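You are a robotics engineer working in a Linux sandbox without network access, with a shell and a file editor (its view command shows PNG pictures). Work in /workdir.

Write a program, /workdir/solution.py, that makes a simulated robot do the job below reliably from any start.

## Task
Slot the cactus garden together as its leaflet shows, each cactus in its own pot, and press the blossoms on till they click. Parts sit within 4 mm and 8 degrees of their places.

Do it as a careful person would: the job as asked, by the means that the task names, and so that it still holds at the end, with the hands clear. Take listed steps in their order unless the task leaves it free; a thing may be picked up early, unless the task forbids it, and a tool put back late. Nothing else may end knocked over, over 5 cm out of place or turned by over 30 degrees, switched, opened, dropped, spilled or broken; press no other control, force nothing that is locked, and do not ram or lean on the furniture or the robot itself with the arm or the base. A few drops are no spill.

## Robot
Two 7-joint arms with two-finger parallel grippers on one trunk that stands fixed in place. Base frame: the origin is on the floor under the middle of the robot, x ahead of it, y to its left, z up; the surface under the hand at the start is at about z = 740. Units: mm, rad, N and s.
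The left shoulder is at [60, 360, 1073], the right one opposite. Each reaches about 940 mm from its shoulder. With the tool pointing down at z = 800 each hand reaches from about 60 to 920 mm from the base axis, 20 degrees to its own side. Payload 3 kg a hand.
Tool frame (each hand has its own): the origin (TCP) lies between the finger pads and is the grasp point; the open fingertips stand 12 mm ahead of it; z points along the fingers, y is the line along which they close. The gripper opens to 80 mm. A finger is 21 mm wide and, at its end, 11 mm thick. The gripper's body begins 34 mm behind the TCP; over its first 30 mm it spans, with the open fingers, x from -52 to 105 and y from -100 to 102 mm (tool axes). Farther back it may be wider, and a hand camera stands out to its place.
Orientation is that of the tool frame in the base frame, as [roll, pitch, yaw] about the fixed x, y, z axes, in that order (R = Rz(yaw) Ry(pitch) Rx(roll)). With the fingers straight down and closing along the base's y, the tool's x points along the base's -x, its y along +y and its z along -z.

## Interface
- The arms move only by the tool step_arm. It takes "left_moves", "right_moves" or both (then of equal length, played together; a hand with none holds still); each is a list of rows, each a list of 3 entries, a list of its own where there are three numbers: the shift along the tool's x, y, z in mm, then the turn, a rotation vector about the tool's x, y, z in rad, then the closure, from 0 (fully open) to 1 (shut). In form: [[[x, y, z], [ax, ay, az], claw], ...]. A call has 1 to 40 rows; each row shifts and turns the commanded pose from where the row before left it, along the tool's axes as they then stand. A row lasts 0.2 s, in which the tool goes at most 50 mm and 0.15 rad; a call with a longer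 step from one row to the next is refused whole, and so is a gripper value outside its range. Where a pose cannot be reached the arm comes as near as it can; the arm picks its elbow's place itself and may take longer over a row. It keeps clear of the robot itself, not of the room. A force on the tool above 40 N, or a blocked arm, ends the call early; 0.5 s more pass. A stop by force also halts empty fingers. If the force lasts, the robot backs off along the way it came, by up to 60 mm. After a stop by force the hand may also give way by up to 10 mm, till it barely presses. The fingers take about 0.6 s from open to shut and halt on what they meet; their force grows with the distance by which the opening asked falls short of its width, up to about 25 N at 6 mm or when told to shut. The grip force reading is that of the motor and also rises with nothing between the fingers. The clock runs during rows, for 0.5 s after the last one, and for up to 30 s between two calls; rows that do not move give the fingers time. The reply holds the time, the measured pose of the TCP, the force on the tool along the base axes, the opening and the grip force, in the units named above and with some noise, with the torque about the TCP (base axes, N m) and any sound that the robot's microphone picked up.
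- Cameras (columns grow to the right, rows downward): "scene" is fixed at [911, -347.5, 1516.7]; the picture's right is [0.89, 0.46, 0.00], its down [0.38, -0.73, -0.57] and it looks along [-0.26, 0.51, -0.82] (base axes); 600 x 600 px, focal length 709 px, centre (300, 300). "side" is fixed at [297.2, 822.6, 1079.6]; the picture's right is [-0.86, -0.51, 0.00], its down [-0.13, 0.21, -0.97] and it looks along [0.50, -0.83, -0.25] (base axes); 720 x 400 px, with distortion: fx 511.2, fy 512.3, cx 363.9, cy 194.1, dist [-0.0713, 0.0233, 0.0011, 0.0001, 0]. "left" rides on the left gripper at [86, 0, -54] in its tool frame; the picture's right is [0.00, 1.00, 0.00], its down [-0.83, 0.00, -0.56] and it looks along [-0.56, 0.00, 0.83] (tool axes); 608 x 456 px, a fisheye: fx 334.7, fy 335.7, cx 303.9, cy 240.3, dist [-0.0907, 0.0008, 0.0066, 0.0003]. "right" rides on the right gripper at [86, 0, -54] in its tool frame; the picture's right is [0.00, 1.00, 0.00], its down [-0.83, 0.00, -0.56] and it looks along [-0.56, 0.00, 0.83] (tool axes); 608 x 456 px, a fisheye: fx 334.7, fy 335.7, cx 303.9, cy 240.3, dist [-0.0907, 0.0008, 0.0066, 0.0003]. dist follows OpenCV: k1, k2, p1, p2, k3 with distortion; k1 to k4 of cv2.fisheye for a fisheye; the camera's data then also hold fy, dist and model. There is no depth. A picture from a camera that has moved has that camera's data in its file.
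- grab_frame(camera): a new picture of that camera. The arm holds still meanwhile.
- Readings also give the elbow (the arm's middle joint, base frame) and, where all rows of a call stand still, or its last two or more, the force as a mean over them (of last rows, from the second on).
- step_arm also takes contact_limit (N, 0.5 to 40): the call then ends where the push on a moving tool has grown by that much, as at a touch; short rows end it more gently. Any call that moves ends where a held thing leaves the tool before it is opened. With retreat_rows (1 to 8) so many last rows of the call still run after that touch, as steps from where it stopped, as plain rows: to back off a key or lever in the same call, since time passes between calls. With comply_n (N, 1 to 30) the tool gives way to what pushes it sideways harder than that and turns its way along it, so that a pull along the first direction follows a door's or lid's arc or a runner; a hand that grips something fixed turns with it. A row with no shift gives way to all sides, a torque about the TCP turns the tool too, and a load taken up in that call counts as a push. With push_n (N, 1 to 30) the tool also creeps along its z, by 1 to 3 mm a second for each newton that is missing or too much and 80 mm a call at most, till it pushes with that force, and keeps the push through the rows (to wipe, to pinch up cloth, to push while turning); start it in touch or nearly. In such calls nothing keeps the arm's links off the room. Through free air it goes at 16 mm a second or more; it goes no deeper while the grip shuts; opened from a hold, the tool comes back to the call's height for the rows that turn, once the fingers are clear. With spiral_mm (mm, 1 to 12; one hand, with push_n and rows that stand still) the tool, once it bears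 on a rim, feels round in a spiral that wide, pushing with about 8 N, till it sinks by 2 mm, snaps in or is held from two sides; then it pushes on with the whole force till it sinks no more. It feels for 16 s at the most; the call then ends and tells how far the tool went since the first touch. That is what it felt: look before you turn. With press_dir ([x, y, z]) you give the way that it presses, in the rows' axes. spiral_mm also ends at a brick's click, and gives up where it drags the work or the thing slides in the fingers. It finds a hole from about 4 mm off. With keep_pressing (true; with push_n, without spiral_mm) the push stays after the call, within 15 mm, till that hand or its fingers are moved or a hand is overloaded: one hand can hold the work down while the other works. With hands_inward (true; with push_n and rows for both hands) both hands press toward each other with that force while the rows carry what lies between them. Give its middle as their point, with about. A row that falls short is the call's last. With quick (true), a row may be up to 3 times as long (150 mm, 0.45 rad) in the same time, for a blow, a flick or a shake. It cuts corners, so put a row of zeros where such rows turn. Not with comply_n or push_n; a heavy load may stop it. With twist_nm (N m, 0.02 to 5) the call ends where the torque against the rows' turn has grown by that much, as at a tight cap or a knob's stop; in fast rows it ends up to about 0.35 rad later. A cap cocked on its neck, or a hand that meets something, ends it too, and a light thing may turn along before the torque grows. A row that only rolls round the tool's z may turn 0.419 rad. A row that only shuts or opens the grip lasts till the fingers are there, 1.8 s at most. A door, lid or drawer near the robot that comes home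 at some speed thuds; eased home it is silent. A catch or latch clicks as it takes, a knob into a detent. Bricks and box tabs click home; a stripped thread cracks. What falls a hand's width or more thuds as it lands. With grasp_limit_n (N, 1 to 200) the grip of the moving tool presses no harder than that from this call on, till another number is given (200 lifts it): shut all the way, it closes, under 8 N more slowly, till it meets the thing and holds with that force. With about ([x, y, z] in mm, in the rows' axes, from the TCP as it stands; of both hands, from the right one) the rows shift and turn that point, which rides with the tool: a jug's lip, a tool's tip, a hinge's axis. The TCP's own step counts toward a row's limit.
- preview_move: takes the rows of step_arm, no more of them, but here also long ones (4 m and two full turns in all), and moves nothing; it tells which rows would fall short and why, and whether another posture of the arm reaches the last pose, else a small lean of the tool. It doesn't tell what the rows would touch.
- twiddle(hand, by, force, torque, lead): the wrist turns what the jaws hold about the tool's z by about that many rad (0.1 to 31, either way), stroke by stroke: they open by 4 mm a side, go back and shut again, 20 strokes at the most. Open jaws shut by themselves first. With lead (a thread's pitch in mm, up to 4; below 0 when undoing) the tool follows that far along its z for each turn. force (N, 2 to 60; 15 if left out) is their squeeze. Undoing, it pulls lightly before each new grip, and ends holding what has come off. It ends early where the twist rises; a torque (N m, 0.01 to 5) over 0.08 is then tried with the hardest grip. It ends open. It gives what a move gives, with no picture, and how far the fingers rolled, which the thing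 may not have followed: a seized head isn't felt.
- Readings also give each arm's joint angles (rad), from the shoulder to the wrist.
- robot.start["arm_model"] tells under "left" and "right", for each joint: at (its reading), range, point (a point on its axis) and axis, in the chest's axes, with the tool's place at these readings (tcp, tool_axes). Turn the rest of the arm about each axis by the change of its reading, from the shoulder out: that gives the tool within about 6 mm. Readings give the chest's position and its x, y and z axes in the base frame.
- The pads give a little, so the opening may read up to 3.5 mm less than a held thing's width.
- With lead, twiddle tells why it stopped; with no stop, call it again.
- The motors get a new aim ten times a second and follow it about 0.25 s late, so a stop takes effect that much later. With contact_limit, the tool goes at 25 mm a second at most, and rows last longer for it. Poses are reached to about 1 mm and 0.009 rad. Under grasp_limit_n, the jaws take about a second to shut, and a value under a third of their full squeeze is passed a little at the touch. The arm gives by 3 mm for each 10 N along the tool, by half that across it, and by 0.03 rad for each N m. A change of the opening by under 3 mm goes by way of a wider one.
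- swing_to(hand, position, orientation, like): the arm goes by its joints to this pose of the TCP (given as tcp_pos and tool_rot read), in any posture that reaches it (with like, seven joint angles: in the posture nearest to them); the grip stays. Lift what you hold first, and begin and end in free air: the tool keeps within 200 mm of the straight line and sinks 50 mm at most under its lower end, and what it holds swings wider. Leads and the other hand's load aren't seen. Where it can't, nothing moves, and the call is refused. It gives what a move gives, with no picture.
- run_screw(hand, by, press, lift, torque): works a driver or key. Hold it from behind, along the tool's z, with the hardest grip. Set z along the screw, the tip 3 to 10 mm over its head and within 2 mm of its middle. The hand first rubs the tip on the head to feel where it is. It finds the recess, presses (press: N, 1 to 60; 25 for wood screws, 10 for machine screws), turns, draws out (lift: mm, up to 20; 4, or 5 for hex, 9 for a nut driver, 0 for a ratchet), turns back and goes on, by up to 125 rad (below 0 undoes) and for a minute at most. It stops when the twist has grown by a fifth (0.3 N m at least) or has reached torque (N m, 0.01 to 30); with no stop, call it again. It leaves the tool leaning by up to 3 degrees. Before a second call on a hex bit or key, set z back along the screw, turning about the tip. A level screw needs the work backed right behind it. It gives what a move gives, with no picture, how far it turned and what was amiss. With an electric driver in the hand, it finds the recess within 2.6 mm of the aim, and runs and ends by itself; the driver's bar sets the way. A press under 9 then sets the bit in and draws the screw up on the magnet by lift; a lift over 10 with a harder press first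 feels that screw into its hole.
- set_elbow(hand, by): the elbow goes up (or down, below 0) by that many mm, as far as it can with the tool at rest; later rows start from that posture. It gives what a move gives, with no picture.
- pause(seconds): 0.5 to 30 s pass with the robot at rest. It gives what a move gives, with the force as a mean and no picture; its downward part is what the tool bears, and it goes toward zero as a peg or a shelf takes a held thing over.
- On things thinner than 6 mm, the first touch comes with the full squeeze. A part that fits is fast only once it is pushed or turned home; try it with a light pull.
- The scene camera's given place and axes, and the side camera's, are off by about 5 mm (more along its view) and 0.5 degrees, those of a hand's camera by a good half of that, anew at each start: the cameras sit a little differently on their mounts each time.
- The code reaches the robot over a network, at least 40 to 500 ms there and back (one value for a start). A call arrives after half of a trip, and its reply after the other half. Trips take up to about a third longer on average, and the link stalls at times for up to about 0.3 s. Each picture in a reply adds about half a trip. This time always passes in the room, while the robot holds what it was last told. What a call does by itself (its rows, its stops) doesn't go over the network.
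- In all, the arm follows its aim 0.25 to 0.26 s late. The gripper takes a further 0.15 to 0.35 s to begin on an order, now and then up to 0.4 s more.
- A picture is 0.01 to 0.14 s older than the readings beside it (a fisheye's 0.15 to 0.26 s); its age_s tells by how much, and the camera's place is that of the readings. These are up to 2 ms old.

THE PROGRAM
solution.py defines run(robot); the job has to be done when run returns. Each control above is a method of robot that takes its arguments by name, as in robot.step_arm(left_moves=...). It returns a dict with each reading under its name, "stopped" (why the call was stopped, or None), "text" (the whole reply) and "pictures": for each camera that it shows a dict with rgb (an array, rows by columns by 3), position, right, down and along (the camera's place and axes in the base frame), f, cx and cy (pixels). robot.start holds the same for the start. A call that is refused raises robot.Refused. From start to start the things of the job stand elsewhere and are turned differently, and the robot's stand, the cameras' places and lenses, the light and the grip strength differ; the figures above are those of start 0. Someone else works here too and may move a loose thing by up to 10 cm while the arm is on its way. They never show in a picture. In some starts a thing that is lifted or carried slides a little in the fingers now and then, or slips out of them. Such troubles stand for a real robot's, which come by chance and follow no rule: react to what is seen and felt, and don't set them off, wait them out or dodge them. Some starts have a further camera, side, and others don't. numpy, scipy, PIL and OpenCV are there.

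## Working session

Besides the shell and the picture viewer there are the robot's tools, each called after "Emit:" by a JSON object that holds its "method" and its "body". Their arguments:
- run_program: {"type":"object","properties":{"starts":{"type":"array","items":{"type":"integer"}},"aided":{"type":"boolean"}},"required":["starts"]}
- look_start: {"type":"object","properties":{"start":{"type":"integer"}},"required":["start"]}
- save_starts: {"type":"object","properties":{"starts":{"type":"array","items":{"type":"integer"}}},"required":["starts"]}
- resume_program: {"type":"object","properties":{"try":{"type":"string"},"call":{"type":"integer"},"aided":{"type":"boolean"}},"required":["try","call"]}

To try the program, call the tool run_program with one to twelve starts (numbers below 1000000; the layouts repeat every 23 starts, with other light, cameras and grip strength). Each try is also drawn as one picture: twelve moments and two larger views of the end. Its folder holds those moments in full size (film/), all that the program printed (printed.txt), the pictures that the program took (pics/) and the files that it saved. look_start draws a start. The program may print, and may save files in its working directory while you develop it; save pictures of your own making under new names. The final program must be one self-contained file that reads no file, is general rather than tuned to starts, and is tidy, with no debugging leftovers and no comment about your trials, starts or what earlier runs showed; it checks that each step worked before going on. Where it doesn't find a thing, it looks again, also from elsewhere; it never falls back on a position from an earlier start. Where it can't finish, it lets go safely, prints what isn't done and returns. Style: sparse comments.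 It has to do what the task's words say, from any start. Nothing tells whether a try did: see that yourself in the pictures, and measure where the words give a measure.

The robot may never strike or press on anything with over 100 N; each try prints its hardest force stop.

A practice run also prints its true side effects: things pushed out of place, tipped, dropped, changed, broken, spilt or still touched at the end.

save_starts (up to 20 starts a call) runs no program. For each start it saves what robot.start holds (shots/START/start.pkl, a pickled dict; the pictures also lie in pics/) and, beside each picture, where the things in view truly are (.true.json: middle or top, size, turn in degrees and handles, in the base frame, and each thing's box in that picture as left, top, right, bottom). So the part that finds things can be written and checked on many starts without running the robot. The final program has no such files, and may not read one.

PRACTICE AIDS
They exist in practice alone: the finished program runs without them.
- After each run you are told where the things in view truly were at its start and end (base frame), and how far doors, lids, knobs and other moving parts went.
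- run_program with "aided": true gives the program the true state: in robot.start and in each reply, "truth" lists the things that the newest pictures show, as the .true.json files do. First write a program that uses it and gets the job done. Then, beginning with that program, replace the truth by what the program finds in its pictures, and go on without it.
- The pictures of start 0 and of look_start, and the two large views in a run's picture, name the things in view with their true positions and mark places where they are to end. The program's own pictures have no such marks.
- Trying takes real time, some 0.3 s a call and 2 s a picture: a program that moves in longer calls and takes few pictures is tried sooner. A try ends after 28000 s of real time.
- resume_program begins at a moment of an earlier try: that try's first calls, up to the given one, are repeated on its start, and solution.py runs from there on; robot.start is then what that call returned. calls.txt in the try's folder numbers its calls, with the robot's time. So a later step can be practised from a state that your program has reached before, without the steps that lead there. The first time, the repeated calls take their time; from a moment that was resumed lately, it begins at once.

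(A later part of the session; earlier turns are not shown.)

Emit:
{"method": "run_program", "body": {"starts": [27,31], "aided": true}}

```text
start 27: the program ran to its end; ended at 455 s after 158 calls; force stops 0; side effects: none; picture: runs/034_start27/film.png
truly, at the start (base frame, mm): garden base middle [701.0, -23.0, 748.0], turned -89.0 degrees; picket fence middle [592.0, -18.0, 780.0], turned -92.0 degrees; yellow sign middle [627.0, 222.0, 768.0], turned -105.0 degrees; blue pot middle [802.0, -90.0, 756.0], turned -88.0 degrees; broad round cactus half middle [674.0, 209.0, 789.0], turned -105.0 degrees; pegged round cactus half middle [746.0, -219.0, 793.0], turned -9.0 degrees; orange pot middle [805.0, 86.0, 756.0], turned -80.0 degrees; broad tall cactus half middle [800.0, 174.0, 801.0], turned -105.0 degrees; pegged tall cactus half middle [733.0, -299.0, 806.0], turned -9.0 degrees; cream pot middle [797.0, -4.0, 756.0], turned -88.0 degrees; broad paddle cactus half middle [737.0, 192.0, 793.0], turned -105.0 degrees; pegged paddle cactus half middle [739.0, -260.0, 796.0], turned -9.0 degrees; pink blossom middle [671.0, -209.0, 769.0], turned -9.0 degrees; pink blossom middle [659.0, -288.0, 769.0], turned -9.0 degrees; pink blossom middle [629.0, -243.0, 769.0], turned -9.0 degrees; slotted block middle [690.0, -252.0, 753.0], turned -99.0 degrees
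truly, at the end (base frame, mm): garden base middle [701.0, -23.0, 748.0], turned -89.0 degrees; picket fence middle [592.0, -18.0, 780.0], turned -92.0 degrees; yellow sign middle [627.0, 222.0, 768.0], turned -105.0 degrees; blue pot middle [802.0, -90.0, 756.0], turned -88.0 degrees; broad round cactus half middle [675.0, 209.0, 789.0], turned -105.0 degrees; pegged round cactus half middle [746.0, -219.0, 793.0], turned -9.0 degrees; orange pot middle [665.0, -53.0, 772.0], turned -104.0 degrees; broad tall cactus half middle [800.0, 174.0, 801.0], turned -105.0 degrees; pegged tall cactus half middle [733.0, -299.0, 806.0], turned -9.0 degrees; cream pot middle [616.0, 139.0, 765.0], turned -55.0 degrees; broad paddle cactus half middle [737.0, 192.0, 793.0], turned -105.0 degrees; pegged paddle cactus half middle [739.0, -260.0, 796.0], turned -9.0 degrees; pink blossom middle [671.0, -209.0, 769.0], turned -9.0 degrees; pink blossom middle [659.0, -288.0, 769.0], turned -9.0 degrees; pink blossom middle [629.0, -243.0, 769.0], turned -9.0 degrees; fence block middle [592.0, -18.0, 748.0], turned -92.0 degrees
Trying again: the cream pot has slipped out of the hand
Trying again: the cream pot is not to be seen in its place
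FAILED TypeError("can't multiply sequence by non-int of type 'numpy.bool'")
calls 158 rss 444 cpu 216

start 31: the program ran to its end; ended at 2866 s after 1170 calls; force stops 0; side effects: none; picture: runs/034_start31/film.png
truly, at the start (base frame, mm): garden base middle [716.0, -6.0, 748.0], turned -89.0 degrees; picket fence middle [609.0, -26.0, 780.0], turned -96.0 degrees; yellow sign middle [623.0, 220.0, 768.0], turned -86.0 degrees; blue pot middle [812.0, -103.0, 756.0], turned -90.0 degrees; broad round cactus half middle [672.0, 223.0, 789.0], turned -86.0 degrees; pegged round cactus half middle [759.0, -190.0, 793.0], turned -2.0 degrees; orange pot middle [812.0, 73.0, 756.0], turned -90.0 degrees; broad tall cactus half middle [802.0, 232.0, 801.0], turned -86.0 degrees; pegged tall cactus half middle [757.0, -271.0, 806.0], turned -2.0 degrees; cream pot middle [812.0, -15.0, 756.0], turned -90.0 degrees; broad paddle cactus half middle [737.0, 228.0, 793.0], turned -86.0 degrees; pegged paddle cactus half middle [758.0, -232.0, 796.0], turned -2.0 degrees; pink blossom middle [684.0, -190.0, 769.0], turned -2.0 degrees; pink blossom middle [682.0, -270.0, 769.0], turned -2.0 degrees; pink blossom middle [646.0, -229.0, 769.0], turned -2.0 degrees; black roller middle [665.0, -394.0, 761.0], turned -90.0 degrees
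truly, at the end (base frame, mm): garden base middle [717.0, -7.0, 748.0], turned -89.0 degrees; picket fence middle [761.0, -7.0, 780.0], turned -89.0 degrees; yellow sign middle [673.0, -7.0, 762.0], turned 91.0 degrees; blue pot middle [715.0, 81.0, 766.0], turned 92.0 degrees; broad round cactus half middle [715.0, 82.0, 801.0], turned -88.0 degrees; pegged round cactus half middle [715.0, 81.0, 805.0], turned -176.0 degrees; orange pot middle [716.0, -7.0, 766.0], turned -89.0 degrees; broad tall cactus half middle [716.0, -6.0, 813.0], turned -89.0 degrees; pegged tall cactus half middle [715.0, -6.0, 818.0], turned 1.0 degrees; cream pot middle [719.0, -95.0, 766.0], turned 91.0 degrees; broad paddle cactus half middle [719.0, -95.0, 805.0], turned -89.0 degrees; pegged paddle cactus half middle [719.0, -95.0, 808.0], turned 1.0 degrees; pink blossom middle [715.0, -6.0, 879.0], turned 3.0 degrees; pink blossom middle [715.0, 81.0, 853.0], turned -175.0 degrees; pink blossom middle [719.0, -95.0, 859.0], turned 1.0 degrees; steel roller middle [655.0, -460.0, 761.0], turned -90.0 degrees
Trying again: the blue pot has slipped out of the hand
Trying again: the broad tall has slipped out of the hand
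Trying again: the broad tall has slipped out of the hand
Trying again: the pegged tall has slipped out of the hand
Trying again: missed the pegged tall
Trying again: the blossom 0 has slipped out of the hand
Trying again: the blossom 0 is not to be seen in its place
Trying again: the blossom 0 is not to be seen in its place
Trying again: the blossom 0 is not to be seen in its place
Trying again: the left hand did not get hold of the blossom 0
Trying again: the blossom 0 had to be set down
Trying again: the blossom 0 has slipped out of the hand
Trying again: the sign has slipped out of the hand
The cactus garden is complete.
calls 1170 rss 777 cpu 563
```

```bash
cd /workdir && W=150; grep -v -E '^ (slip|insert|width|placed)|^  agree|^#|^base \[|TRUE SLIDE' runs/034_start31/log.txt | sed -n '/INJECT broad/,$p' | cut -c1-140 | head -120
```

```text
INJECT broad tall True [653.76 142.66 880.  ]
TROUBLE the broad tall has slipped out of the hand
  look for broad tall None [0.53 0.48 0.34 0.32 0.32 0.31] [635.96 101.11 761.88] 94
  closer 0.66 [638.42 101.05 757.88] 90
broad tall [ 0.5  0.3 -0.1] lean 90 true 90 at [624.0, 45.0, 758.0]
broad tall r w28 t70 y-178 e0/0 r4,8 s51,33 c26 
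 pick [-1.27  1.19 -0.79  0.18  0.68 -0.08] [0.53, 0.59]
 short by [0.54 0.34 4.85] 
broad tall l w5 t179 y-173 e0/0 r-53,-297 s39,0 c60 HELD
refused it found no way there; nothing moved left [ 661.34   -4.14 1095.08] [ 424.    424.55 1011.37] [330. 293. 216. 103.  47.  29.] [   0.
refused it found no way there; nothing moved left [ 676.12   24.77 1095.08] [ 424.    424.55 1011.37] [330. 295. 263. 188. 117.  32.] [  31.
refused it found no way there; nothing moved left [ 691.93  -15.19 1141.72] [ 424.    424.55 1011.37] [330. 300. 267. 187. 120.  29.] [  31.
refused it found no way there; nothing moved left [ 702.12    3.61 1141.72] [ 424.    424.55 1011.37] [330. 298. 268. 203. 134.  42.] [  30.
refused it found no way there; nothing moved left [ 705.27   24.77 1141.72] [ 424.    424.55 1011.37] [330. 295. 265. 210. 145.  67.] [  26.
 meeting [ 0.68  0.1   0.13  0.51 -0.31  0.29]
broad tall r w5 t0 y90 e0/0 r-53,30 s11,37 c30 HELD
SWING [ 0.29  0.   -0.3  -0.    0.02  0.   -0.02] [1.23 0.17]
 meeting [ 0.77  0.11 -0.68  0.1  -0.25  0.06]
broad tall r w5 t0 y90 e0/0 r30,30 s53,37 c0 HELD
INJECT broad tall True [668.76 142.94 980.  ]
TROUBLE the broad tall has slipped out of the hand
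SWING [-0.53 -0.    0.53  0.   -0.01 -0.01  0.01] [1.16 0.25]
  look for broad tall None [0.34 0.31 0.3  0.28 0.27 0.26] [604.6  179.67 816.74] 112
  closer 0.5 [638.78 212.15 776.97] 106
broad tall [-0.9  0.7 -0.2] lean 106 true 106 at [682.0, 176.0, 761.0]
broad tall NONE 
broad paddle l w5 t8 y-88 e0/0 r15,21 s56,16 c2 
 pick [-0.62  0.05  0.56  0.06 -0.21 -0.24] [0.48, 0.56]
broad paddle l w5 t8 y-88 e0/0 r30,21 s57,16 c2 HELD
refused it found no way there; nothing moved right [ 605.2  -189.43  888.07] [ 424.06 -423.58 1011.04] [259. 204. 150.  94.  51.  34.] [-17.
 observer away
broad round l w5 t0 y-88 e0/0 r13,18 s63,49 c0 
 pick [ 0.93  0.76  0.65 -0.08  0.14  0.94] [0.43, 0.4]
broad round l w5 t0 y-88 e0/0 r30,18 s64,49 c0 HELD
broad tall l w28 t20 y-46 e0/0 r4,4 s38,38 c55 @[-73 219]/154 
 pick [ 0.01 -0.07  1.6  -0.08  0.53 -0.22] [0.55, 0.52]
broad tall r w5 t0 y91 e0/0 r-70,30 s0,37 c30 HELD
 meeting [-0.52  0.18 -0.14  0.48  0.88  0.47]
broad tall r w5 t0 y91 e0/0 r30,30 s23,37 c0 HELD
pegged tall r w5 t0 y-178 e0/24 r9,6 s51,37 c4 
 pick [ 1.23  0.83  0.16  0.21 -0.5  -0.07] [0.4, 0.7]
pegged tall r w5 t0 y1 e0/24 r30,7 s51,37 c4 HELD
INJECT pegged tall True [683.17 158.03 910.  ]
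TROUBLE the pegged tall has slipped out of the hand
  look for pegged tall None [0.4  0.38 0.35 0.31 0.28 0.28] [644.35 175.86 765.78] 95
  closer 0.61 [648.6  176.02 751.48] 82
pegged tall [ 0.3 -0.2  0.2] lean 82 true 82 at [660.0, 116.0, 760.0]
pegged tall l w31 t47 y-165 e0/0 r1,1 s44,44 c136 @[-63 183]/-43 
 pick [-1.44  1.35  0.06  0.05 -0.41  1.02] [0.49, 0.44]
TROUBLE missed the pegged tall
pegged tall r w31 t38 y-166 e0/0 r3,3 s44,44 c106 @[-63 183]/-42 
  wide pegged tall [1.   1.36] [ 3.41 -5.06  6.71 -1.81 -1.96 -1.01]
 pick [ 2.38 -5.06  6.9  -2.02 -0.47 -1.47] [0.44, 0.45]
pegged tall l w5 t90 y1 e0/24 r-143,-8 s23,19 c66 HELD
 meeting [-0.74 -0.11 -1.32  2.04  1.26 -0.46]
pegged tall r w5 t0 y1 e0/24 r30,6 s32,37 c34 HELD
 meeting [-0.23  0.01  0.6   0.11  0.17  0.15]
pegged tall r w5 t0 y-178 e0/24 r30,7 s57,37 c4 HELD
refused it found no way there; nothing moved right [ 715.13   -5.33 1020.  ] [636.85 -36.42 989.1 ] [332. 310. 287. 300. 346. 302.] [-29.  4
pegged paddle r w5 t0 y0 e0/24 r5,6 s49,49 c7 
 pick [ 0.35 -0.    0.13  0.06  0.2  -0.55] [0.38, 0.7]
pegged paddle r w5 t0 y0 e0/24 r30,6 s50,49 c4 HELD
pegged round r w5 t7 y-179 e0/24 r15,4 s36,26 c7 
 pick [ 2.64  0.12 -0.02  0.11 -1.23 -0.84] [0.36, 0.7]
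pegged round r w5 t7 y-179 e0/24 r30,4 s36,26 c6 HELD
blossom 0 r w22 t0 y90 e0/0 r3,7 s59,16 c9 
SWING [-0.02  0.    0.07  0.03  0.31 -0.01 -0.28] [2.13 0.31]
 pick [-1.51 -0.19  0.14  0.02 -0.57 -1.03] [0.44, 0.47]
 in hand 23.9 [-1.3  -0.62  1.26  1.06 -0.71  0.47] [0.38 0.38 0.38 0.38 0.38]
blossom 0 r w24 t1 y150 e0/0 r30,6 s63,18 c3 HELD
INJECT blossom 0 True [ 764.93 -246.09  810.  ]
TROUBLE the blossom 0 has slipped out of the hand
  look for blossom 0 None [0.4  0.37 0.36 0.36 0.32 0.31] [ 776.16 -207.4   775.84] 168
  closer 0.47 [ 778.41 -207.81  776.24] 180
blossom 0 [-0.6  0.2  0.2] lean 180 true 180 at [779.0, -208.0, 769.0]
blossom 0 r w0 t0 y-25 e0/0 r14,14 s40,41 c52 SLIDE [-100   -8] 
 pick [-0.04 -0.01 -0.07  0.15  0.65 -0.14] [0.44, 0.38]
 touch [ 0.76  0.24 -0.72] False
TROUBLE the blossom 0 is not to be seen in its place
  look for blossom 0 None [0.35 0.35 0.34 0.34 0.33 0.33] [ 800.92 -211.64  750.3 ] 89
  closer 0.39 [ 800.89 -211.68  750.72] 85
blossom 0 [-0.4 -0.8  0.3] lean 85 true 87 at [806.0, -216.0, 751.0]
blossom 0 r w0 t17 y-11 e0/0 r9,20 s43,39 c53 SLIDE [-48 -27] 
 pick [ 0.05 -0.96 -0.46 -3.51 -2.12  0.27] [0.41, 0.38]
 touch [ 1.    0.01 -1.15] False
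TROUBLE the blossom 0 is not to be seen in its place
  look for blossom 0 None [0.36 0.35 0.34 0.33 0.33 0.31] [ 816.05 -229.87  752.82] 167
  closer 0.42 [ 814.07 -229.61  753.92] 180
blossom 0 [-0.9 -0.6 -0.1] lean 180 true 180 at [815.0, -229.0, 747.0]
blossom 0 r w0 t0 y-4 e0/0 r10,7 s25,30 c55 SLIDE [-80   1] 
 pick [-0.55  0.04 -0.51 -0.92 -0.91 -0.36] [0.39, 0.36]
 touch [ 0.34  0.25 -1.23] False
  wide blossom 0 [1.   1.24] [-1.26  2.68  1.53 -1.32 -0.14 -0.32]
TROUBLE the blossom 0 is not to be seen in its place
  look for blossom 0 None [0.34 0.32 0.32 0.32 0.31 0.3 ] [ 811.15 -270.57  750.03] 73
  closer 0.39 [ 812.92 -271.6   751.14] 90
blossom 0 [-0.8 -0.6  0.1] lean 90 true 87 at [814.0, -264.0, 751.0]
blossom 0 r w13 t14 y-2 e0/0 r6,6 s44,44 c62 @[-355  -92]/-2 
  wide blossom 0 [1.   1.05] [-4.17  4.71  0.79  4.12  0.64  1.57]
  wide blossom 0 [1.   1.03] [ 4.02 -4.06  0.09  1.71  0.88 -2.09]
 pick [-1.43  1.29  0.01  5.84  2.21 -0.2 ] [0.39, 0.41]
 in hand 12.9 [ 0.54  0.48  0.44  0.63 -1.18  0.09] [0.34 0.34 0.34 0.33 0.33]
blossom 0 l w22 t14 y-89 e0/0 r-60,6 s0,55 c43 HELD
 meeting [-0.96 -0.32  1.06 -0.12 -0.9   0.01]
 short by [  2.43  -0.88 -10.58  -0.05  -0.23  -0.13] 
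TROUBLE the left hand did not get hold of the blossom 0
blossom 0 NONE HELD
TROUBLE the blossom 0 had to be set down
  look for blossom 0 None [0.42 0.42 0.39 0.38 0.38 0.37] [ 750.49 -260.89  761.1 ] 0
  closer 0.48 [ 750.26 -260.73  761.86] 0
blossom 0 [-0.7  0.3 -0.1] 29.3
blossom 0 r w22 t0 y90 e0/0 r4,7 s36,16 c7 
 pick [ 0.16  0.96  0.22 -0.5   0.95 -0.09] [0.45, 0.51]
 in hand 22.2 [ 0.05  0.85  0.78 -0.36  0.28  4.94] [0.48 0.47 0.47 0.46 0.46]
blossom 0 r w23 t1 y-154 e0/0 r30,6 s34,17 c3 HELD
INJECT blossom 0 True [ 765.14 -261.09  810.  ]
TROUBLE the blossom 0 has slipped out of the hand
  look for blossom 0 None [0.42 0.42 0.42 0.42 0.4  0.39] [ 763.29 -259.65  761.05] 0
  closer 0.47 [ 763.43 -259.78  760.65] 0
blossom 0 [-0.6  0.2 -1.3] -29.5
```

```bash
cd /workdir && sed -n '/INJECT/,$p' runs/034_start27/log.txt | grep -v -E '^ (slip|insert|width|placed)|^#|^base \[|TRUE SLIDE|^    ' | cut -c1-150 | head -50; grep cream runs/034_start27/moves.txt | tail -4
```

```text
INJECT cream pot True [668.49 111.2  850.  ]
TROUBLE the cream pot has slipped out of the hand
  look for cream pot None [0.4  0.4  0.37 0.36 0.35 0.35] [668.26 123.37 778.09] 108
  closer 0.65 [661.38 127.95 765.47] 88
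cream pot [ 0.5 -0.8  1.1] lean 88 true 86 at [652.0, 142.0, 765.0]
cream pot l w0 t14 y-131 e0/0 r13,13 s47,46 c49 SLIDE [-18 -10] 
  agree [0.56]
  agree [0.55]
 pick [-0.13 -0.17  0.26 -0.89  0.21  1.  ] [0.53, 0.54]
 touch [ 0.16  1.22 -2.17] False
  agree [0.55]
 slid [-0.5   1.11 -0.84  0.42  0.47  0.17] 
cream pot l w0 t15 y-144 e0/0 r15,15 s49,48 c49 SLIDE [-19   6] 
  agree [0.59]
  agree [0.58]
 pick [ 0.64 -0.86 -0.39 -0.82  0.04 -0.01] [0.56, 0.56]
 touch [ 0.16 -0.76 -3.56] False
  agree [0.55]
 slid [-0.77  0.46 -1.05  0.39  0.04 -0.66] 
cream pot l w0 t15 y-144 e0/0 r14,17 s48,47 c49 SLIDE [-10  18] 
  agree [0.55]
  agree [0.55]
 pick [-0.28 -0.74  1.54 -0.33  0.18  0.67] [0.52, 0.53]
 touch [-1.05 -1.85 -3.58] False
  agree [0.11]
TROUBLE the cream pot is not to be seen in its place
  look for cream pot None [0.37 0.36 0.35 0.33 0.32 0.32] [625.56 123.05 767.66] 94
  closer 0.7 [625.03 125.88 765.04] 87
cream pot [-0.   0.   0.9] lean 87 true 86 at [616.0, 139.0, 765.0]
cream pot NONE 
orange pot l w0 t25 y130 e0/0 r15,17 s24,19 c21 SLIDE [-22 -77] 
  agree [0.45]
  agree [0.54]
 pick [-0.52 -0.38  0.19  0.12 -0.02 -0.13] [0.44, 0.53]
 touch [-0.79  0.37 -1.56] False
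  agree [0.52]
 slid [ 1.66  1.04  0.49 -0.01  0.04  0.24] 
orange pot l w53 t14 y165 e0/0 r10,8 s23,48 c14 @[-36 -28]/-15 
  agree [0.57]
  agree [0.55]
 pick [ 0.07  0.72 -0.75  1.05 -0.54  0.1 ] [0.6, 0.54]
 in hand 51.9 [ 0.32 -0.81 -0.07 -0.98 -0.1   0.03] [0.5  0.5  0.5  0.19 0.18]
orange pot l w52 t14 y165 e0/0 r30,8 s26,48 c12 @[-36 -28]/-15 HELD
  agree [0.51 0.71]
  agree [0.49 0.72]
  agree [0.54]
orange pot l w53 t0 y0 e0/0 r12,5 s41,35 c2 
blue pot r w53 t0 y0 e0/0 r16,3 s15,28 c15 
Traceback (most recent call last):
  File "solution.py", line 2486, in run
76 cream pot [634.0, 131.0, 765.0] yaw -55.0 tilt 86
87 cream pot [616.0, 137.0, 765.0] yaw -55.0 tilt 86
98 cream pot [611.0, 145.0, 769.0] yaw 124.0 tilt 104
99 cream pot [616.0, 139.0, 765.0] yaw -55.0 tilt 86
```

```bash
cd /workdir; ls; wc -l src/*.py; cat tools/build.sh; cat src/g_jobs.py
```

```text
bak
exp
pics
runs
shots
solution.py
src
start0
tools
v
    77 src/a_math.py
   235 src/b_shapes.py
   372 src/c_vision.py
   262 src/d_arm.py
   261 src/e_cell.py
   115 src/f_survey.py
   415 src/g_jobs.py
   585 src/h_work.py
  2322 total
#!/bin/bash
# build.sh [extra files]: solution.py = src/*.py + extras
cd /workdir; cat src/*.py "$@" > solution.py; python3 -c "import ast;ast.parse(open('solution.py').read())" && wc -l solution.py
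# ---------------------------------------------------------------- the leaflet's steps

ACROSS = np.outer([0, 0.6, -0.6, -1.2, -1.8, -2.3, -1.5, -0.9, -0.3, 0.3, 0.9, 1.3, 1.8, 2.3], X)  # in sweeps: the joints stick
AROUND = 1.3 * np.array([(0, 0, 0), (1, 0, 0), (-1, 0, 0), (0, 1, 0), (0, -1, 0),
                         (1, 1, 0), (-1, -1, 0), (1, -1, 0), (-1, 1, 0)])
TILTS = (0, 8, -8, 15, -15, 22, -22, 30, -30)
SLOT_DEPTH, POCKET_DEPTH, POT_DEPTH, PEG = 10.0, 6.0, 26.0, 8.0
SEATED = ((np.eye(4), 0),)
FINGERTIPS = lattice((-9, 9), (-9, 9), [12])


class Job:
    """One part to be put in one place.

    seat: its pose on the host when done, but for the turns that leave it alike; depth: how far it slides in;
    grasps: hand poses on the part, each with the width between the pads and a cost;
    endings: poses on the seat at which it may be let go, each with a cost;
    stops: jobs that set the part down on the way, for a better grasp; after: jobs that will be in its way."""

    def __init__(self, part, host, seat, depth, grasps, turns=(0, 180), endings=SEATED):
        self.part, self.host, self.seat, self.depth = part, host, seat, depth
        self.grasps, self.turns, self.endings = grasps, turns, endings
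        self.stops, self.after, self.slides, self.lead, self.clicks = [], [], 3, None, False
        self.tolerance = (3.2, 6.5)
        self.offsets = ACROSS if part.shape.mask is not None else AROUND


def clear_of_palm(part, grasps):
    return [g for g in grasps if distance_to_boxes(act(inv(g[0]), part.shape.hull), BODY) > 3]


def grasps_on(part, height, width, yaws, tilts, cost=0.0):
    return clear_of_palm(part, [(shift(z=height) @ turn("z", yaw) @ turn("y", tilt) @ DOWN, width, cost + abs(tilt) / 10)
                                for yaw in yaws for tilt in tilts])


def interim_grasps(part):
    """Holds on the faces of a flat part, from all round, for between two changes of hands."""
    grasps = []
    for yaw, angle, aside in lattice((90, -90), range(0, 360, 30), (0, 25, -25)) if part.shape.mask is not None else ():
        frame = shift(z=part.shape.height / 2) @ turn("z", yaw) @ turn("y", angle) @ shift(aside)
        hull = act(inv(frame), part.shape.hull)
        band = hull[np.abs(hull[:, 0]) < 4, 2]
        grasps += [(frame @ shift(z=band.min() + 10), PLY, abs(aside) / 10)] if len(band) > 20 else []
    return clear_of_palm(part, grasps)


def pot_grasps(yaws):
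    """A pot may be gripped askew, near one end or just by its rim, if there's no room for better."""
    rim, grasps = border(octagon(*POT), 1), []
    for yaw, aside in lattice(yaws, (0, 9, -9)):
        skew, frame = abs((yaw + 45) % 90 - 45), turn("z", yaw) @ shift(aside)
        span = act(inv(frame), rim)
        span = span[np.abs(span[:, 0]) < 11, 1]
        frame = frame @ shift(y=(span.max() + span.min()) / 2)
        for tilt, low in lattice(TILTS + (38, -38, 45, -45), (8, 4, -1)) if skew < 23 or not aside else ():
            cost = abs(tilt) / 10 + abs(aside) / 3 + min(skew, 20) / 6 + 0.65 * (8 - low)
            grasps.append((frame @ shift(z=POT[2] - low) @ turn("y", tilt) @ DOWN, np.ptp(span), cost))
    return grasps


def lies_flat(part):
    return np.ptp(act(part.pose, part.shape.hull)[:, 2]) < 12


def touches(part):
    """Poses of the shut hand that press on the part from above; on a pot, with an edge of the fingertips."""
    shape, pose, poses = part.shape, part.pose, []
    if shape.guise:
        spots = [np.r_[act(pose, shape.height / 2 * Z)[:2], act(pose, shape.hull)[:, 2].max()]]
    else:
        spots = act(pose, shape.hull[(shape.covers(shape.hull) > 3) & (shape.hull[:, 0] * pose[2, 0] > 0.8 * PLY / 2)])
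        spots = np.random.default_rng(0).permutation(spots)[:30]
    rolls = (15, -15, 25, -25) if part.name.endswith("pot") else (0, 10, -10, 20, -20)
    for yaw, tilt, roll in lattice(range(0, 360, 15), (0, 15, -15, 30, -30), rolls):
        T = turn("z", yaw + heading(pose)) @ turn("y", tilt) @ turn("x", roll) @ DOWN
        tips = act(T, FINGERTIPS)
        lowest = tips[tips[:, 2] < tips[:, 2].min() + 0.5].mean(0)
        poses += [(inv(pose) @ shift(*spot - lowest) @ T, 0, abs(tilt) / 15 + abs(roll) / 20) for spot in spots]
    return poses


def pinches(part):
    """Ways of pinching a part from above, however it lies. At a flat one they end level with its upper face."""
    shape, flat, small, grasps = part.shape, lies_flat(part), part.shape.size.max() < 30, []
    frames = [turn("x", 90), turn("x", -90)] + [turn("z", a) for a in range(0, 360, 15 if small else 90)]
    for frame, angle in itertools.product(frames, np.arange(0, 360, 7.5 if small else 10)):
        frame = frame @ turn("y", angle)
        slant = leaning(part.pose @ frame @ DOWN)
        hull = act(inv(frame), shape.hull)
        for x in spaced(hull[:, 0].min() + 5, hull[:, 0].max() - 5, 6) if slant < (35 if flat else 66) else ():
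            band = hull[np.abs(hull[:, 0] - x) < 10.5]
            for depth in (20,) if flat else (8, 11, 14, 17, 20) if small else (3.5, 8, 13, 20):
                tips = band[:, 2].min() + depth
                gripped = band[band[:, 2] < tips]
                sides = gripped[:, 1].min(), gripped[:, 1].max()
                less, more = sorted((gripped[np.abs(gripped[:, 1] - side) < 1.2][:, ::2] for side in sides), key=len)
                touch, width = np.ptp(more, axis=0), sides[1] - sides[0]
                opposed = (np.abs(less.mean(0) - more.mean(0)) < touch / 2 + (7 if small else 2)).all()
                if opposed and touch.max() > 5 and 0.8 * shape.size.min() < width < 73:
                    lever = abs(x - hull[:, 0].mean()) + abs(np.mean(sides) - hull[:, 1].mean())
                    cost = slant / 8 + 50 / touch.max() + 20 / depth + lever / 20 + abs((less if small else more)[:, 0].mean() + more[:, 0].mean() - 2 * x) / 2 / 2
                    grasp = frame @ shift(x, np.mean(sides), tips - 12)
                    if flat:
                        above = act(part.pose @ frame, more.mean(0) @ [X, Z] + np.mean(sides) * Y)[2] + PLY / 2
                        grasp = grasp @ shift(z=(above - act(part.pose @ grasp, FINGERTIPS)[:, 2].min()) / (part.pose @ grasp)[2, 2])
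                    grasps.append((grasp, width, cost + slant / 5 * flat))
    return grasps


def brushes(part, pose, grasp, opening):
    """Whether the open hand would touch the part, standing at that pose, as it rises from the grasp."""
    return any(distance_to_boxes(act(inv(raised(pose @ grasp, h)) @ pose, part.shape.hull), hand_boxes(opening)) < -1
               for h in (0, 6, 12, 24, 40))


def fence_job(things):
    part, seat = things["fence"], shift(SLOT_OFFSET, 0, BOARD[2] - SLOT_DEPTH)
    job = Job(part, things["base"], seat, SLOT_DEPTH, grasps_on(part, 43, PLY, (90, -90), TILTS))
    job.lead = shift(y=-98) @ turn("x", 2) @ shift(y=98)
    return job


def pot_job(things, colour):
    seat, foot = shift(0, POCKETS[colour], BOARD[2] - POCKET_DEPTH), POT_FOOT[1] / 2
    endings = SEATED + tuple((shift(y=side * foot) @ turn("x", -side * roll) @ shift(y=-side * foot), 2 + roll / 3)
                             for roll in (5, 9, 13) for side in (1, -1))
    job = Job(things[colour + " pot"], things["base"], seat, POCKET_DEPTH, pot_grasps((0, 180)), endings=endings)
    side, grasps = np.sign(POCKETS[colour]), pot_grasps(np.arange(0, 360, 7.5))
    places = [(side * y, (96 - y) / 10) for y in (68, 82, 96)] if side else [(y, 0) for y in (0, 14, -14, 28, -28)]
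    spots = [(shift(-36, y, BOARD[2]) @ turn("z", angle), cost)
             for y, cost in places for angle in (0, 15, -15, 30, -30, 50, -50, 90)]
    job.stops = [Job(job.part, job.host, spot, 0, grasps, endings=[(np.eye(4), cost)])
                 for spot, cost in spots + [(shift(94), 0)]]
    return job


def broad_job(things, cactus):
    part = things["broad " + cactus]
    grasps = [g for below, cost in ((24, 0), (16, 1.5), (9, 4))
              for g in grasps_on(part, part.shape.height - below, PLY, (90, -90), TILTS, cost)]
    return Job(part, things[CACTI[cactus] + " pot"], shift(z=POT[2] - POT_DEPTH), POT_DEPTH, grasps)


def pegged_job(things, cactus):
    part, broad = things["pegged " + cactus], things["broad " + cactus]
    grasps = [g for below, cost in ((15, 0), (9, 4))
              for g in grasps_on(part, part.shape.height - below, PLY, (90, -90), TILTS, cost)]
    endings = [(shift(z=early), early / 10) for early in (12, 15, 18, 21, 24)]
    return Job(part, broad, turn("z", 90), broad.shape.height, grasps, endings=endings)


def blossom_job(things, name, cactus):
    part, host = things[name], things["pegged " + cactus]
    grasps = grasps_on(part, 16, 22, range(30, 360, 60), TILTS) + grasps_on(part, 16, 25, range(0, 360, 60), TILTS, 2)
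    job = Job(part, host, shift(z=host.shape.height - PEG) @ turn("z", 90), PEG, grasps, range(0, 360, 60))
    job.clicks = True
    return job


def sign_job(things):
    """With the cacti in place there's room only for a slanting hand that holds the sign by its ends."""
    grasps = [(shift(z=height) @ turn("y", side * tilt) @ turn("z", yaw) @ DOWN, 66, 1.5 * (height - 27))
              for height, tilt, side, yaw in lattice((27, 28.5, 30), range(40, 66, 2), (1, -1), (0, 180))]
    seat, endings = shift(-SLOT_OFFSET, 0, BOARD[2] - SLOT_DEPTH), [(shift(z=early), early) for early in (0, 2, 4)]
    return Job(things["sign"], things["base"], seat, SLOT_DEPTH, grasps, endings=endings)


def leaflet_steps(things):
    fence, (left, middle, right) = fence_job(things), [pot_job(things, colour) for colour in POCKETS]
    left.after, right.after, middle.after = [fence], [fence], [fence, left, right]
    return [[fence], [left, right, middle],
            [broad_job(things, cactus) for cactus in CACTI], [pegged_job(things, cactus) for cactus in CACTI],
            [blossom_job(things, "blossom %d" % i, cactus) for i, cactus in enumerate(CACTI)], [sign_job(things)]]


class Plan(collections.namedtuple("Plan", "cost job arm grasp width seat ending", defaults=(None, None))):
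    @property
    def target(self):
        """The hand's pose as it lets go."""
        return self.job.host.pose @ self.seat @ self.ending @ self.grasp

    @property
    def entry(self):
        """How far the part slides in before it's let go."""
        return self.job.depth - self.ending[2, 3] * (self.ending[2, 2] == 1)


STOPPING, SLIDING, PINCHING, RELAYING = 8.0, 4.0, 10.0, 30.0


def release_opening(plan):
    return min(80, plan.width + 8 + 1.3 * leaning(plan.ending))


def rated(plans, rate, limit=np.inf, keep=1):
    """Adds rate(plan) to the plans' costs and returns the few cheapest."""
    best = []
    for plan in sorted(plans, key=lambda p: p.cost):
        if plan.cost >= limit:
            break
        plan = plan._replace(cost=plan.cost + rate(plan))
        if plan.cost < limit:
            best = sorted(best + [plan], key=lambda p: p.cost)[:keep]
            limit = best[-1].cost if len(best) == keep else limit
    return best


def tightness(room):
    return 60 / room ** 2 + 8 / room


def cheapest(plans, most=np.inf):
    return min([plan.cost for plan in plans] + [most])


class Planner:
    """Chooses hand, grasp and way of letting go for one part.

    early: the jobs that come before this one have yet to be done."""

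    def __init__(self, cell, job, early=False):
        self.cell, self.job, self.part, self.early, self.rooms = cell, job, job.part, early, {}
        arm = self.part.carrier
        self.held = [Plan(0, job, arm, inv(self.part.pose) @ arm.pose, arm.width + 1)] if arm in cell.arms else []
        self.now = cell.space(job.part)
        with supposing(job.after * early):
            self.later = cell.space(job.part) if early else self.now
            self.ready = not job.stops or self.vacant(job, 2) and not (early and (self.held or self.part.strayed))

    def finals(self):
        """The best ways of putting the part in its place, however it's come by."""
        return rated(self.endings(self.job, self.holds(self.job)), self.placing(self.later), keep=80)

    def booked(self):
        """Hand poses and openings that are needed for the pots that go in before this one."""
        plans = [plan for job in self.job.after if job.stops for plan in Planner(self.cell, job, self.early).direct()]
        return [use for plan in plans for use in ((plan.job.part.pose @ plan.grasp, plan.width + SPARE),
                                                  (plan.target, release_opening(plan)))]

    def pinches(self):
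        """All the holds on a part that has fallen."""
        grasps = pinches(self.part) if self.part.strayed and not self.held else ()
        lying = Job(self.part, self.job.host, inv(self.job.host.pose) @ self.part.pose, 0, grasps, (0,))
        return self.endings(lying, self.holds(lying), PINCHING)

    def makeshifts(self):
        """The present hold, or the holds that can be had on a fallen part where it lies."""
        return self.held or rated(self.pinches, self.picking(self.now, self.part.pose), keep=500)

    def rating(self, space, arm, T, opening, rise):
        key = (space, T.round(2).tobytes(), opening)
        if key not in self.rooms:
            room = 12
            for h in (0, 15, 40):
                room = space.hand_room(raised(T, h), opening, room) if room > 0.5 else room
            self.rooms[key] = room
        room = self.rooms[key]
        slack = room > 0.5 and arm.slack(T) and min(arm.slack(T), arm.slack(raised(T, rise)))
        if not slack or self.cell.wall_room(arm.spheres(T)) < 15:
            return np.inf
        failures = sum(np.exp(-np.square(np.divide(gap(T, S), 12)).sum()) for S in arm.shunned)
        return tightness(room) + 100 / (min(slack, 25) + 3) - 4.6 + 8 * failures if failures < 2.5 else np.inf

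    def picking(self, space, start):
        def rate(plan):
            if leaning(start) > 5 and brushes(self.part, start, plan.grasp, plan.width + SPARE):
                return np.inf
            return self.rating(space, plan.arm, start @ plan.grasp, plan.width + SPARE, 60)
        return rate

    def placing(self, space):
        def rate(plan):
            if (self.held or self.part.strayed) and brushes(self.part, plan.target @ inv(plan.grasp), plan.grasp, release_opening(plan)):
                return np.inf
            return self.rating(space, plan.arm, plan.target, release_opening(plan), plan.job.depth + 25)
        return rate

    def taking(self, first):
        """Rates holds by the room that they leave to the other hand at its first hold."""
        giver = Space([Thing("hand", hand_shape(round(first.width + SPARE)), first.grasp)], -np.inf)

        def rate(plan):
            room = 15 * (plan.arm is not first.arm)
            for back in (0, 10, 25, 50):
                room = giver.hand_room(plan.grasp @ shift(z=-back), plan.width + SPARE, room) if room > 3 else 0
            return 60 / room - 4 if room > 3 else np.inf
        return rate

    def holds(self, job):
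        return [Plan(cost, job, arm, grasp, width) for arm in self.cell.arms for grasp, width, cost in job.grasps]

    def endings(self, job, holds, extra=0):
        ways = [(job.seat @ turn("z", angle), ending, cost) for angle in job.turns for ending, cost in job.endings]
        return [hold._replace(cost=hold.cost + cost + extra, job=job, seat=seat, ending=ending)
                for hold in holds for seat, ending, cost in ways]

    def vacant(self, job, room):
        """Whether a pot at the job's seat would keep that far from the other pots."""
        others = [t for t in self.cell.scene if t is not self.part and t.name.endswith("pot")]
        return Space(others, -np.inf).room(job.host.pose @ job.seat, self.part.shape.boxes) > room

    def direct(self):
        """The best plan that takes the part straight to its place, in a list that may be empty."""
        job = self.job
        if not self.ready:
            return []
        picking = self.picking(self.later, self.part.pose)
        holds = self.held or rated(self.holds(job), picking, keep=40) + self.makeshifts
        best = rated(self.endings(job, holds), self.placing(self.later))
        return job.stops and not self.held and rated(self.finals, picking, cheapest(best)) or best

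    def stops(self, holds, limit, keep=1):
        """Plans for setting the pot down where it can be grasped anew."""
        job, options = self.job, []
        for stop in job.stops if holds else ():
            there = job.host.pose @ stop.seat
            onward = self.vacant(stop, 8) and rated(self.finals, self.picking(self.later, there), limit - STOPPING)
            if onward:
                pot = Space([Thing("pot", self.part.shape, there)], -np.inf)
                crowding = sum(tightness(max(pot.hand_room(*use), 1.5)) for use in self.booked)
                options += self.endings(stop, holds, onward[0].cost + STOPPING + crowding)
        return rated(options, self.placing(self.now), limit, keep)

    def free_places(self):
        """Poses to which the part can be slid in a straight line, within the stretch of table that's in use."""
        part, start, hull = self.part, self.part.pose, self.part.shape.hull
        layers = [hull[np.abs(hull[:, 2] - z) < 6] for z in np.arange(4, part.shape.height, 8)]
        boxes, bottom = np.array([(layer.min(0), layer.max(0)) for layer in layers]), act(start, hull)[:, 2].min()
        floor = Space([t for t in self.cell.scene if t is not part and act(t.pose, t.shape.hull)[:, 2].max() > bottom + 5], -np.inf)
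        room, in_use = floor.room(start, boxes), self.cell.stretch()
        for angle in range(0, 360, 5 if part.strayed else 15):
            for far in range(5, 225 if part.strayed else 125, 5):
                there = shift(*turn("z", angle + heading(self.cell.wall))[:3, 0] * far) @ start
                if floor.room(there, boxes) < min(3, room + far / 20) or not in_use(act(there, boxes.mean((0, 1)))):
                    break
                if far in (20, 35, 55, 80, 120) and angle % 15 == 0 or far in (100, 140, 180, 220) and part.strayed:
                    yield there

    def slides(self, limit):
        """The best plan for sliding the part to where it's easier to grasp."""
        job, start, options = self.job, self.part.pose, []
        finals = self.finals if not self.part.strayed else [
            hold._replace(cost=hold.cost + RELAYING) for hold in sorted(self.pinches, key=lambda p: p.cost)[:300]]
        presses = rated(self.holds(Job(self.part, job.host, start, 0, touches(self.part))), self.picking(self.now, start),
                        limit - SLIDING - cheapest(finals), 50) if cheapest(finals) + SLIDING < limit else []
        staged = self.stops([h for h in self.holds(job.stops[0]) if h.cost < 6], limit - SLIDING, 600) if presses and job.stops else []
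        staged = list({(p.arm, id(p.grasp)): p for p in staged[::-1]}.values())
        for there in self.free_places() if presses else ():
            onward = rated(finals, self.picking(self.later, there), limit - SLIDING)
            onward = rated(staged, self.picking(self.now, there), cheapest(onward, limit - SLIDING)) or onward
            slide = Job(self.part, job.host, inv(job.host.pose) @ there, 0, (), (0,))
            options += self.endings(slide, presses, onward[0].cost + SLIDING + gap(start, there)[0] / 100) if onward else []
        return rated(options, lambda plan: max(
            self.rating(self.now, plan.arm, T, 0, 50) for T in straight(start @ plan.grasp, plan.target, 25)), limit)

    def relay(self, limit):
        """The next plan for one hand to hold the part anyhow and for the other to take it over, in a list."""
        job, limit, best = self.job, limit - RELAYING, []
        if cheapest(self.makeshifts) >= limit:
            return []
        seconds = rated(self.endings(job, self.holds(job)), self.placing(self.later), limit, 200) * self.ready
        if job.stops:
            seconds += self.stops([h for h in self.holds(job.stops[0]) if h.cost < 4], limit, 200)
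        seconds = list({(p.arm, id(p.grasp)): p for p in sorted(seconds, key=lambda p: -p.cost)}.values())
        interim = self.holds(Job(self.part, job.host, job.seat, 0, interim_grasps(self.part)))
        seconds += [hold._replace(cost=hold.cost + last.cost + RELAYING, job=job, seat=last.seat, ending=last.ending)
                    for hold in interim for last in rated(seconds, self.taking(hold), limit - RELAYING)]
        for first in self.makeshifts:
            for second in rated(seconds, self.taking(first), limit - first.cost):
                limit = first.cost + second.cost
                best = [(second if self.held else first)._replace(cost=limit + RELAYING)]
        return best

    def plan(self):
        """The direct plan or, where that's better, one that first brings the part into an easier place or hold; or None."""
        job, part, best = self.job, self.part, self.direct()
        if job.stops and self.finals:
            holds = self.held or rated(self.holds(job.stops[0]), self.picking(self.now, part.pose),
                                       cheapest(best) - STOPPING - cheapest(self.finals), 30) + self.makeshifts
            best = self.stops(holds, cheapest(best)) or best
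        best = self.relay(cheapest(best)) or best
        if job.slides and not self.held and (part.strayed or job.stops):
            best = self.slides(cheapest(best, 150 if part.strayed else 90)) or best
            best = best or self.makeshifts * bool(self.finals)
        return best[0] if best else None


@contextlib.contextmanager
def supposing(jobs):
    """Within this, the things stand as if the jobs were done."""
    homes = [(job.part, job.part.link, job.part.carrier) for job in jobs]
    for job in jobs:
        job.part.link, job.part.carrier = Link(job.seat, PLAY), job.host
    yield
    for part, link, carrier in homes:
        part.link, part.carrier = link, carrier


def easiest_order(cell, jobs):
    """The order of one step's jobs in which the parts are least in each other's way."""
    @functools.cache
    def cost(job, done):
        with supposing(done):
            planner = Planner(cell, job)
            return cheapest(planner.direct(), 22 + cheapest(planner.finals, 50))

    return min(itertools.permutations(jobs),
               key=lambda order: sum(cost(job, frozenset(order[:i])) ** 2 for i, job in enumerate(order)))
```

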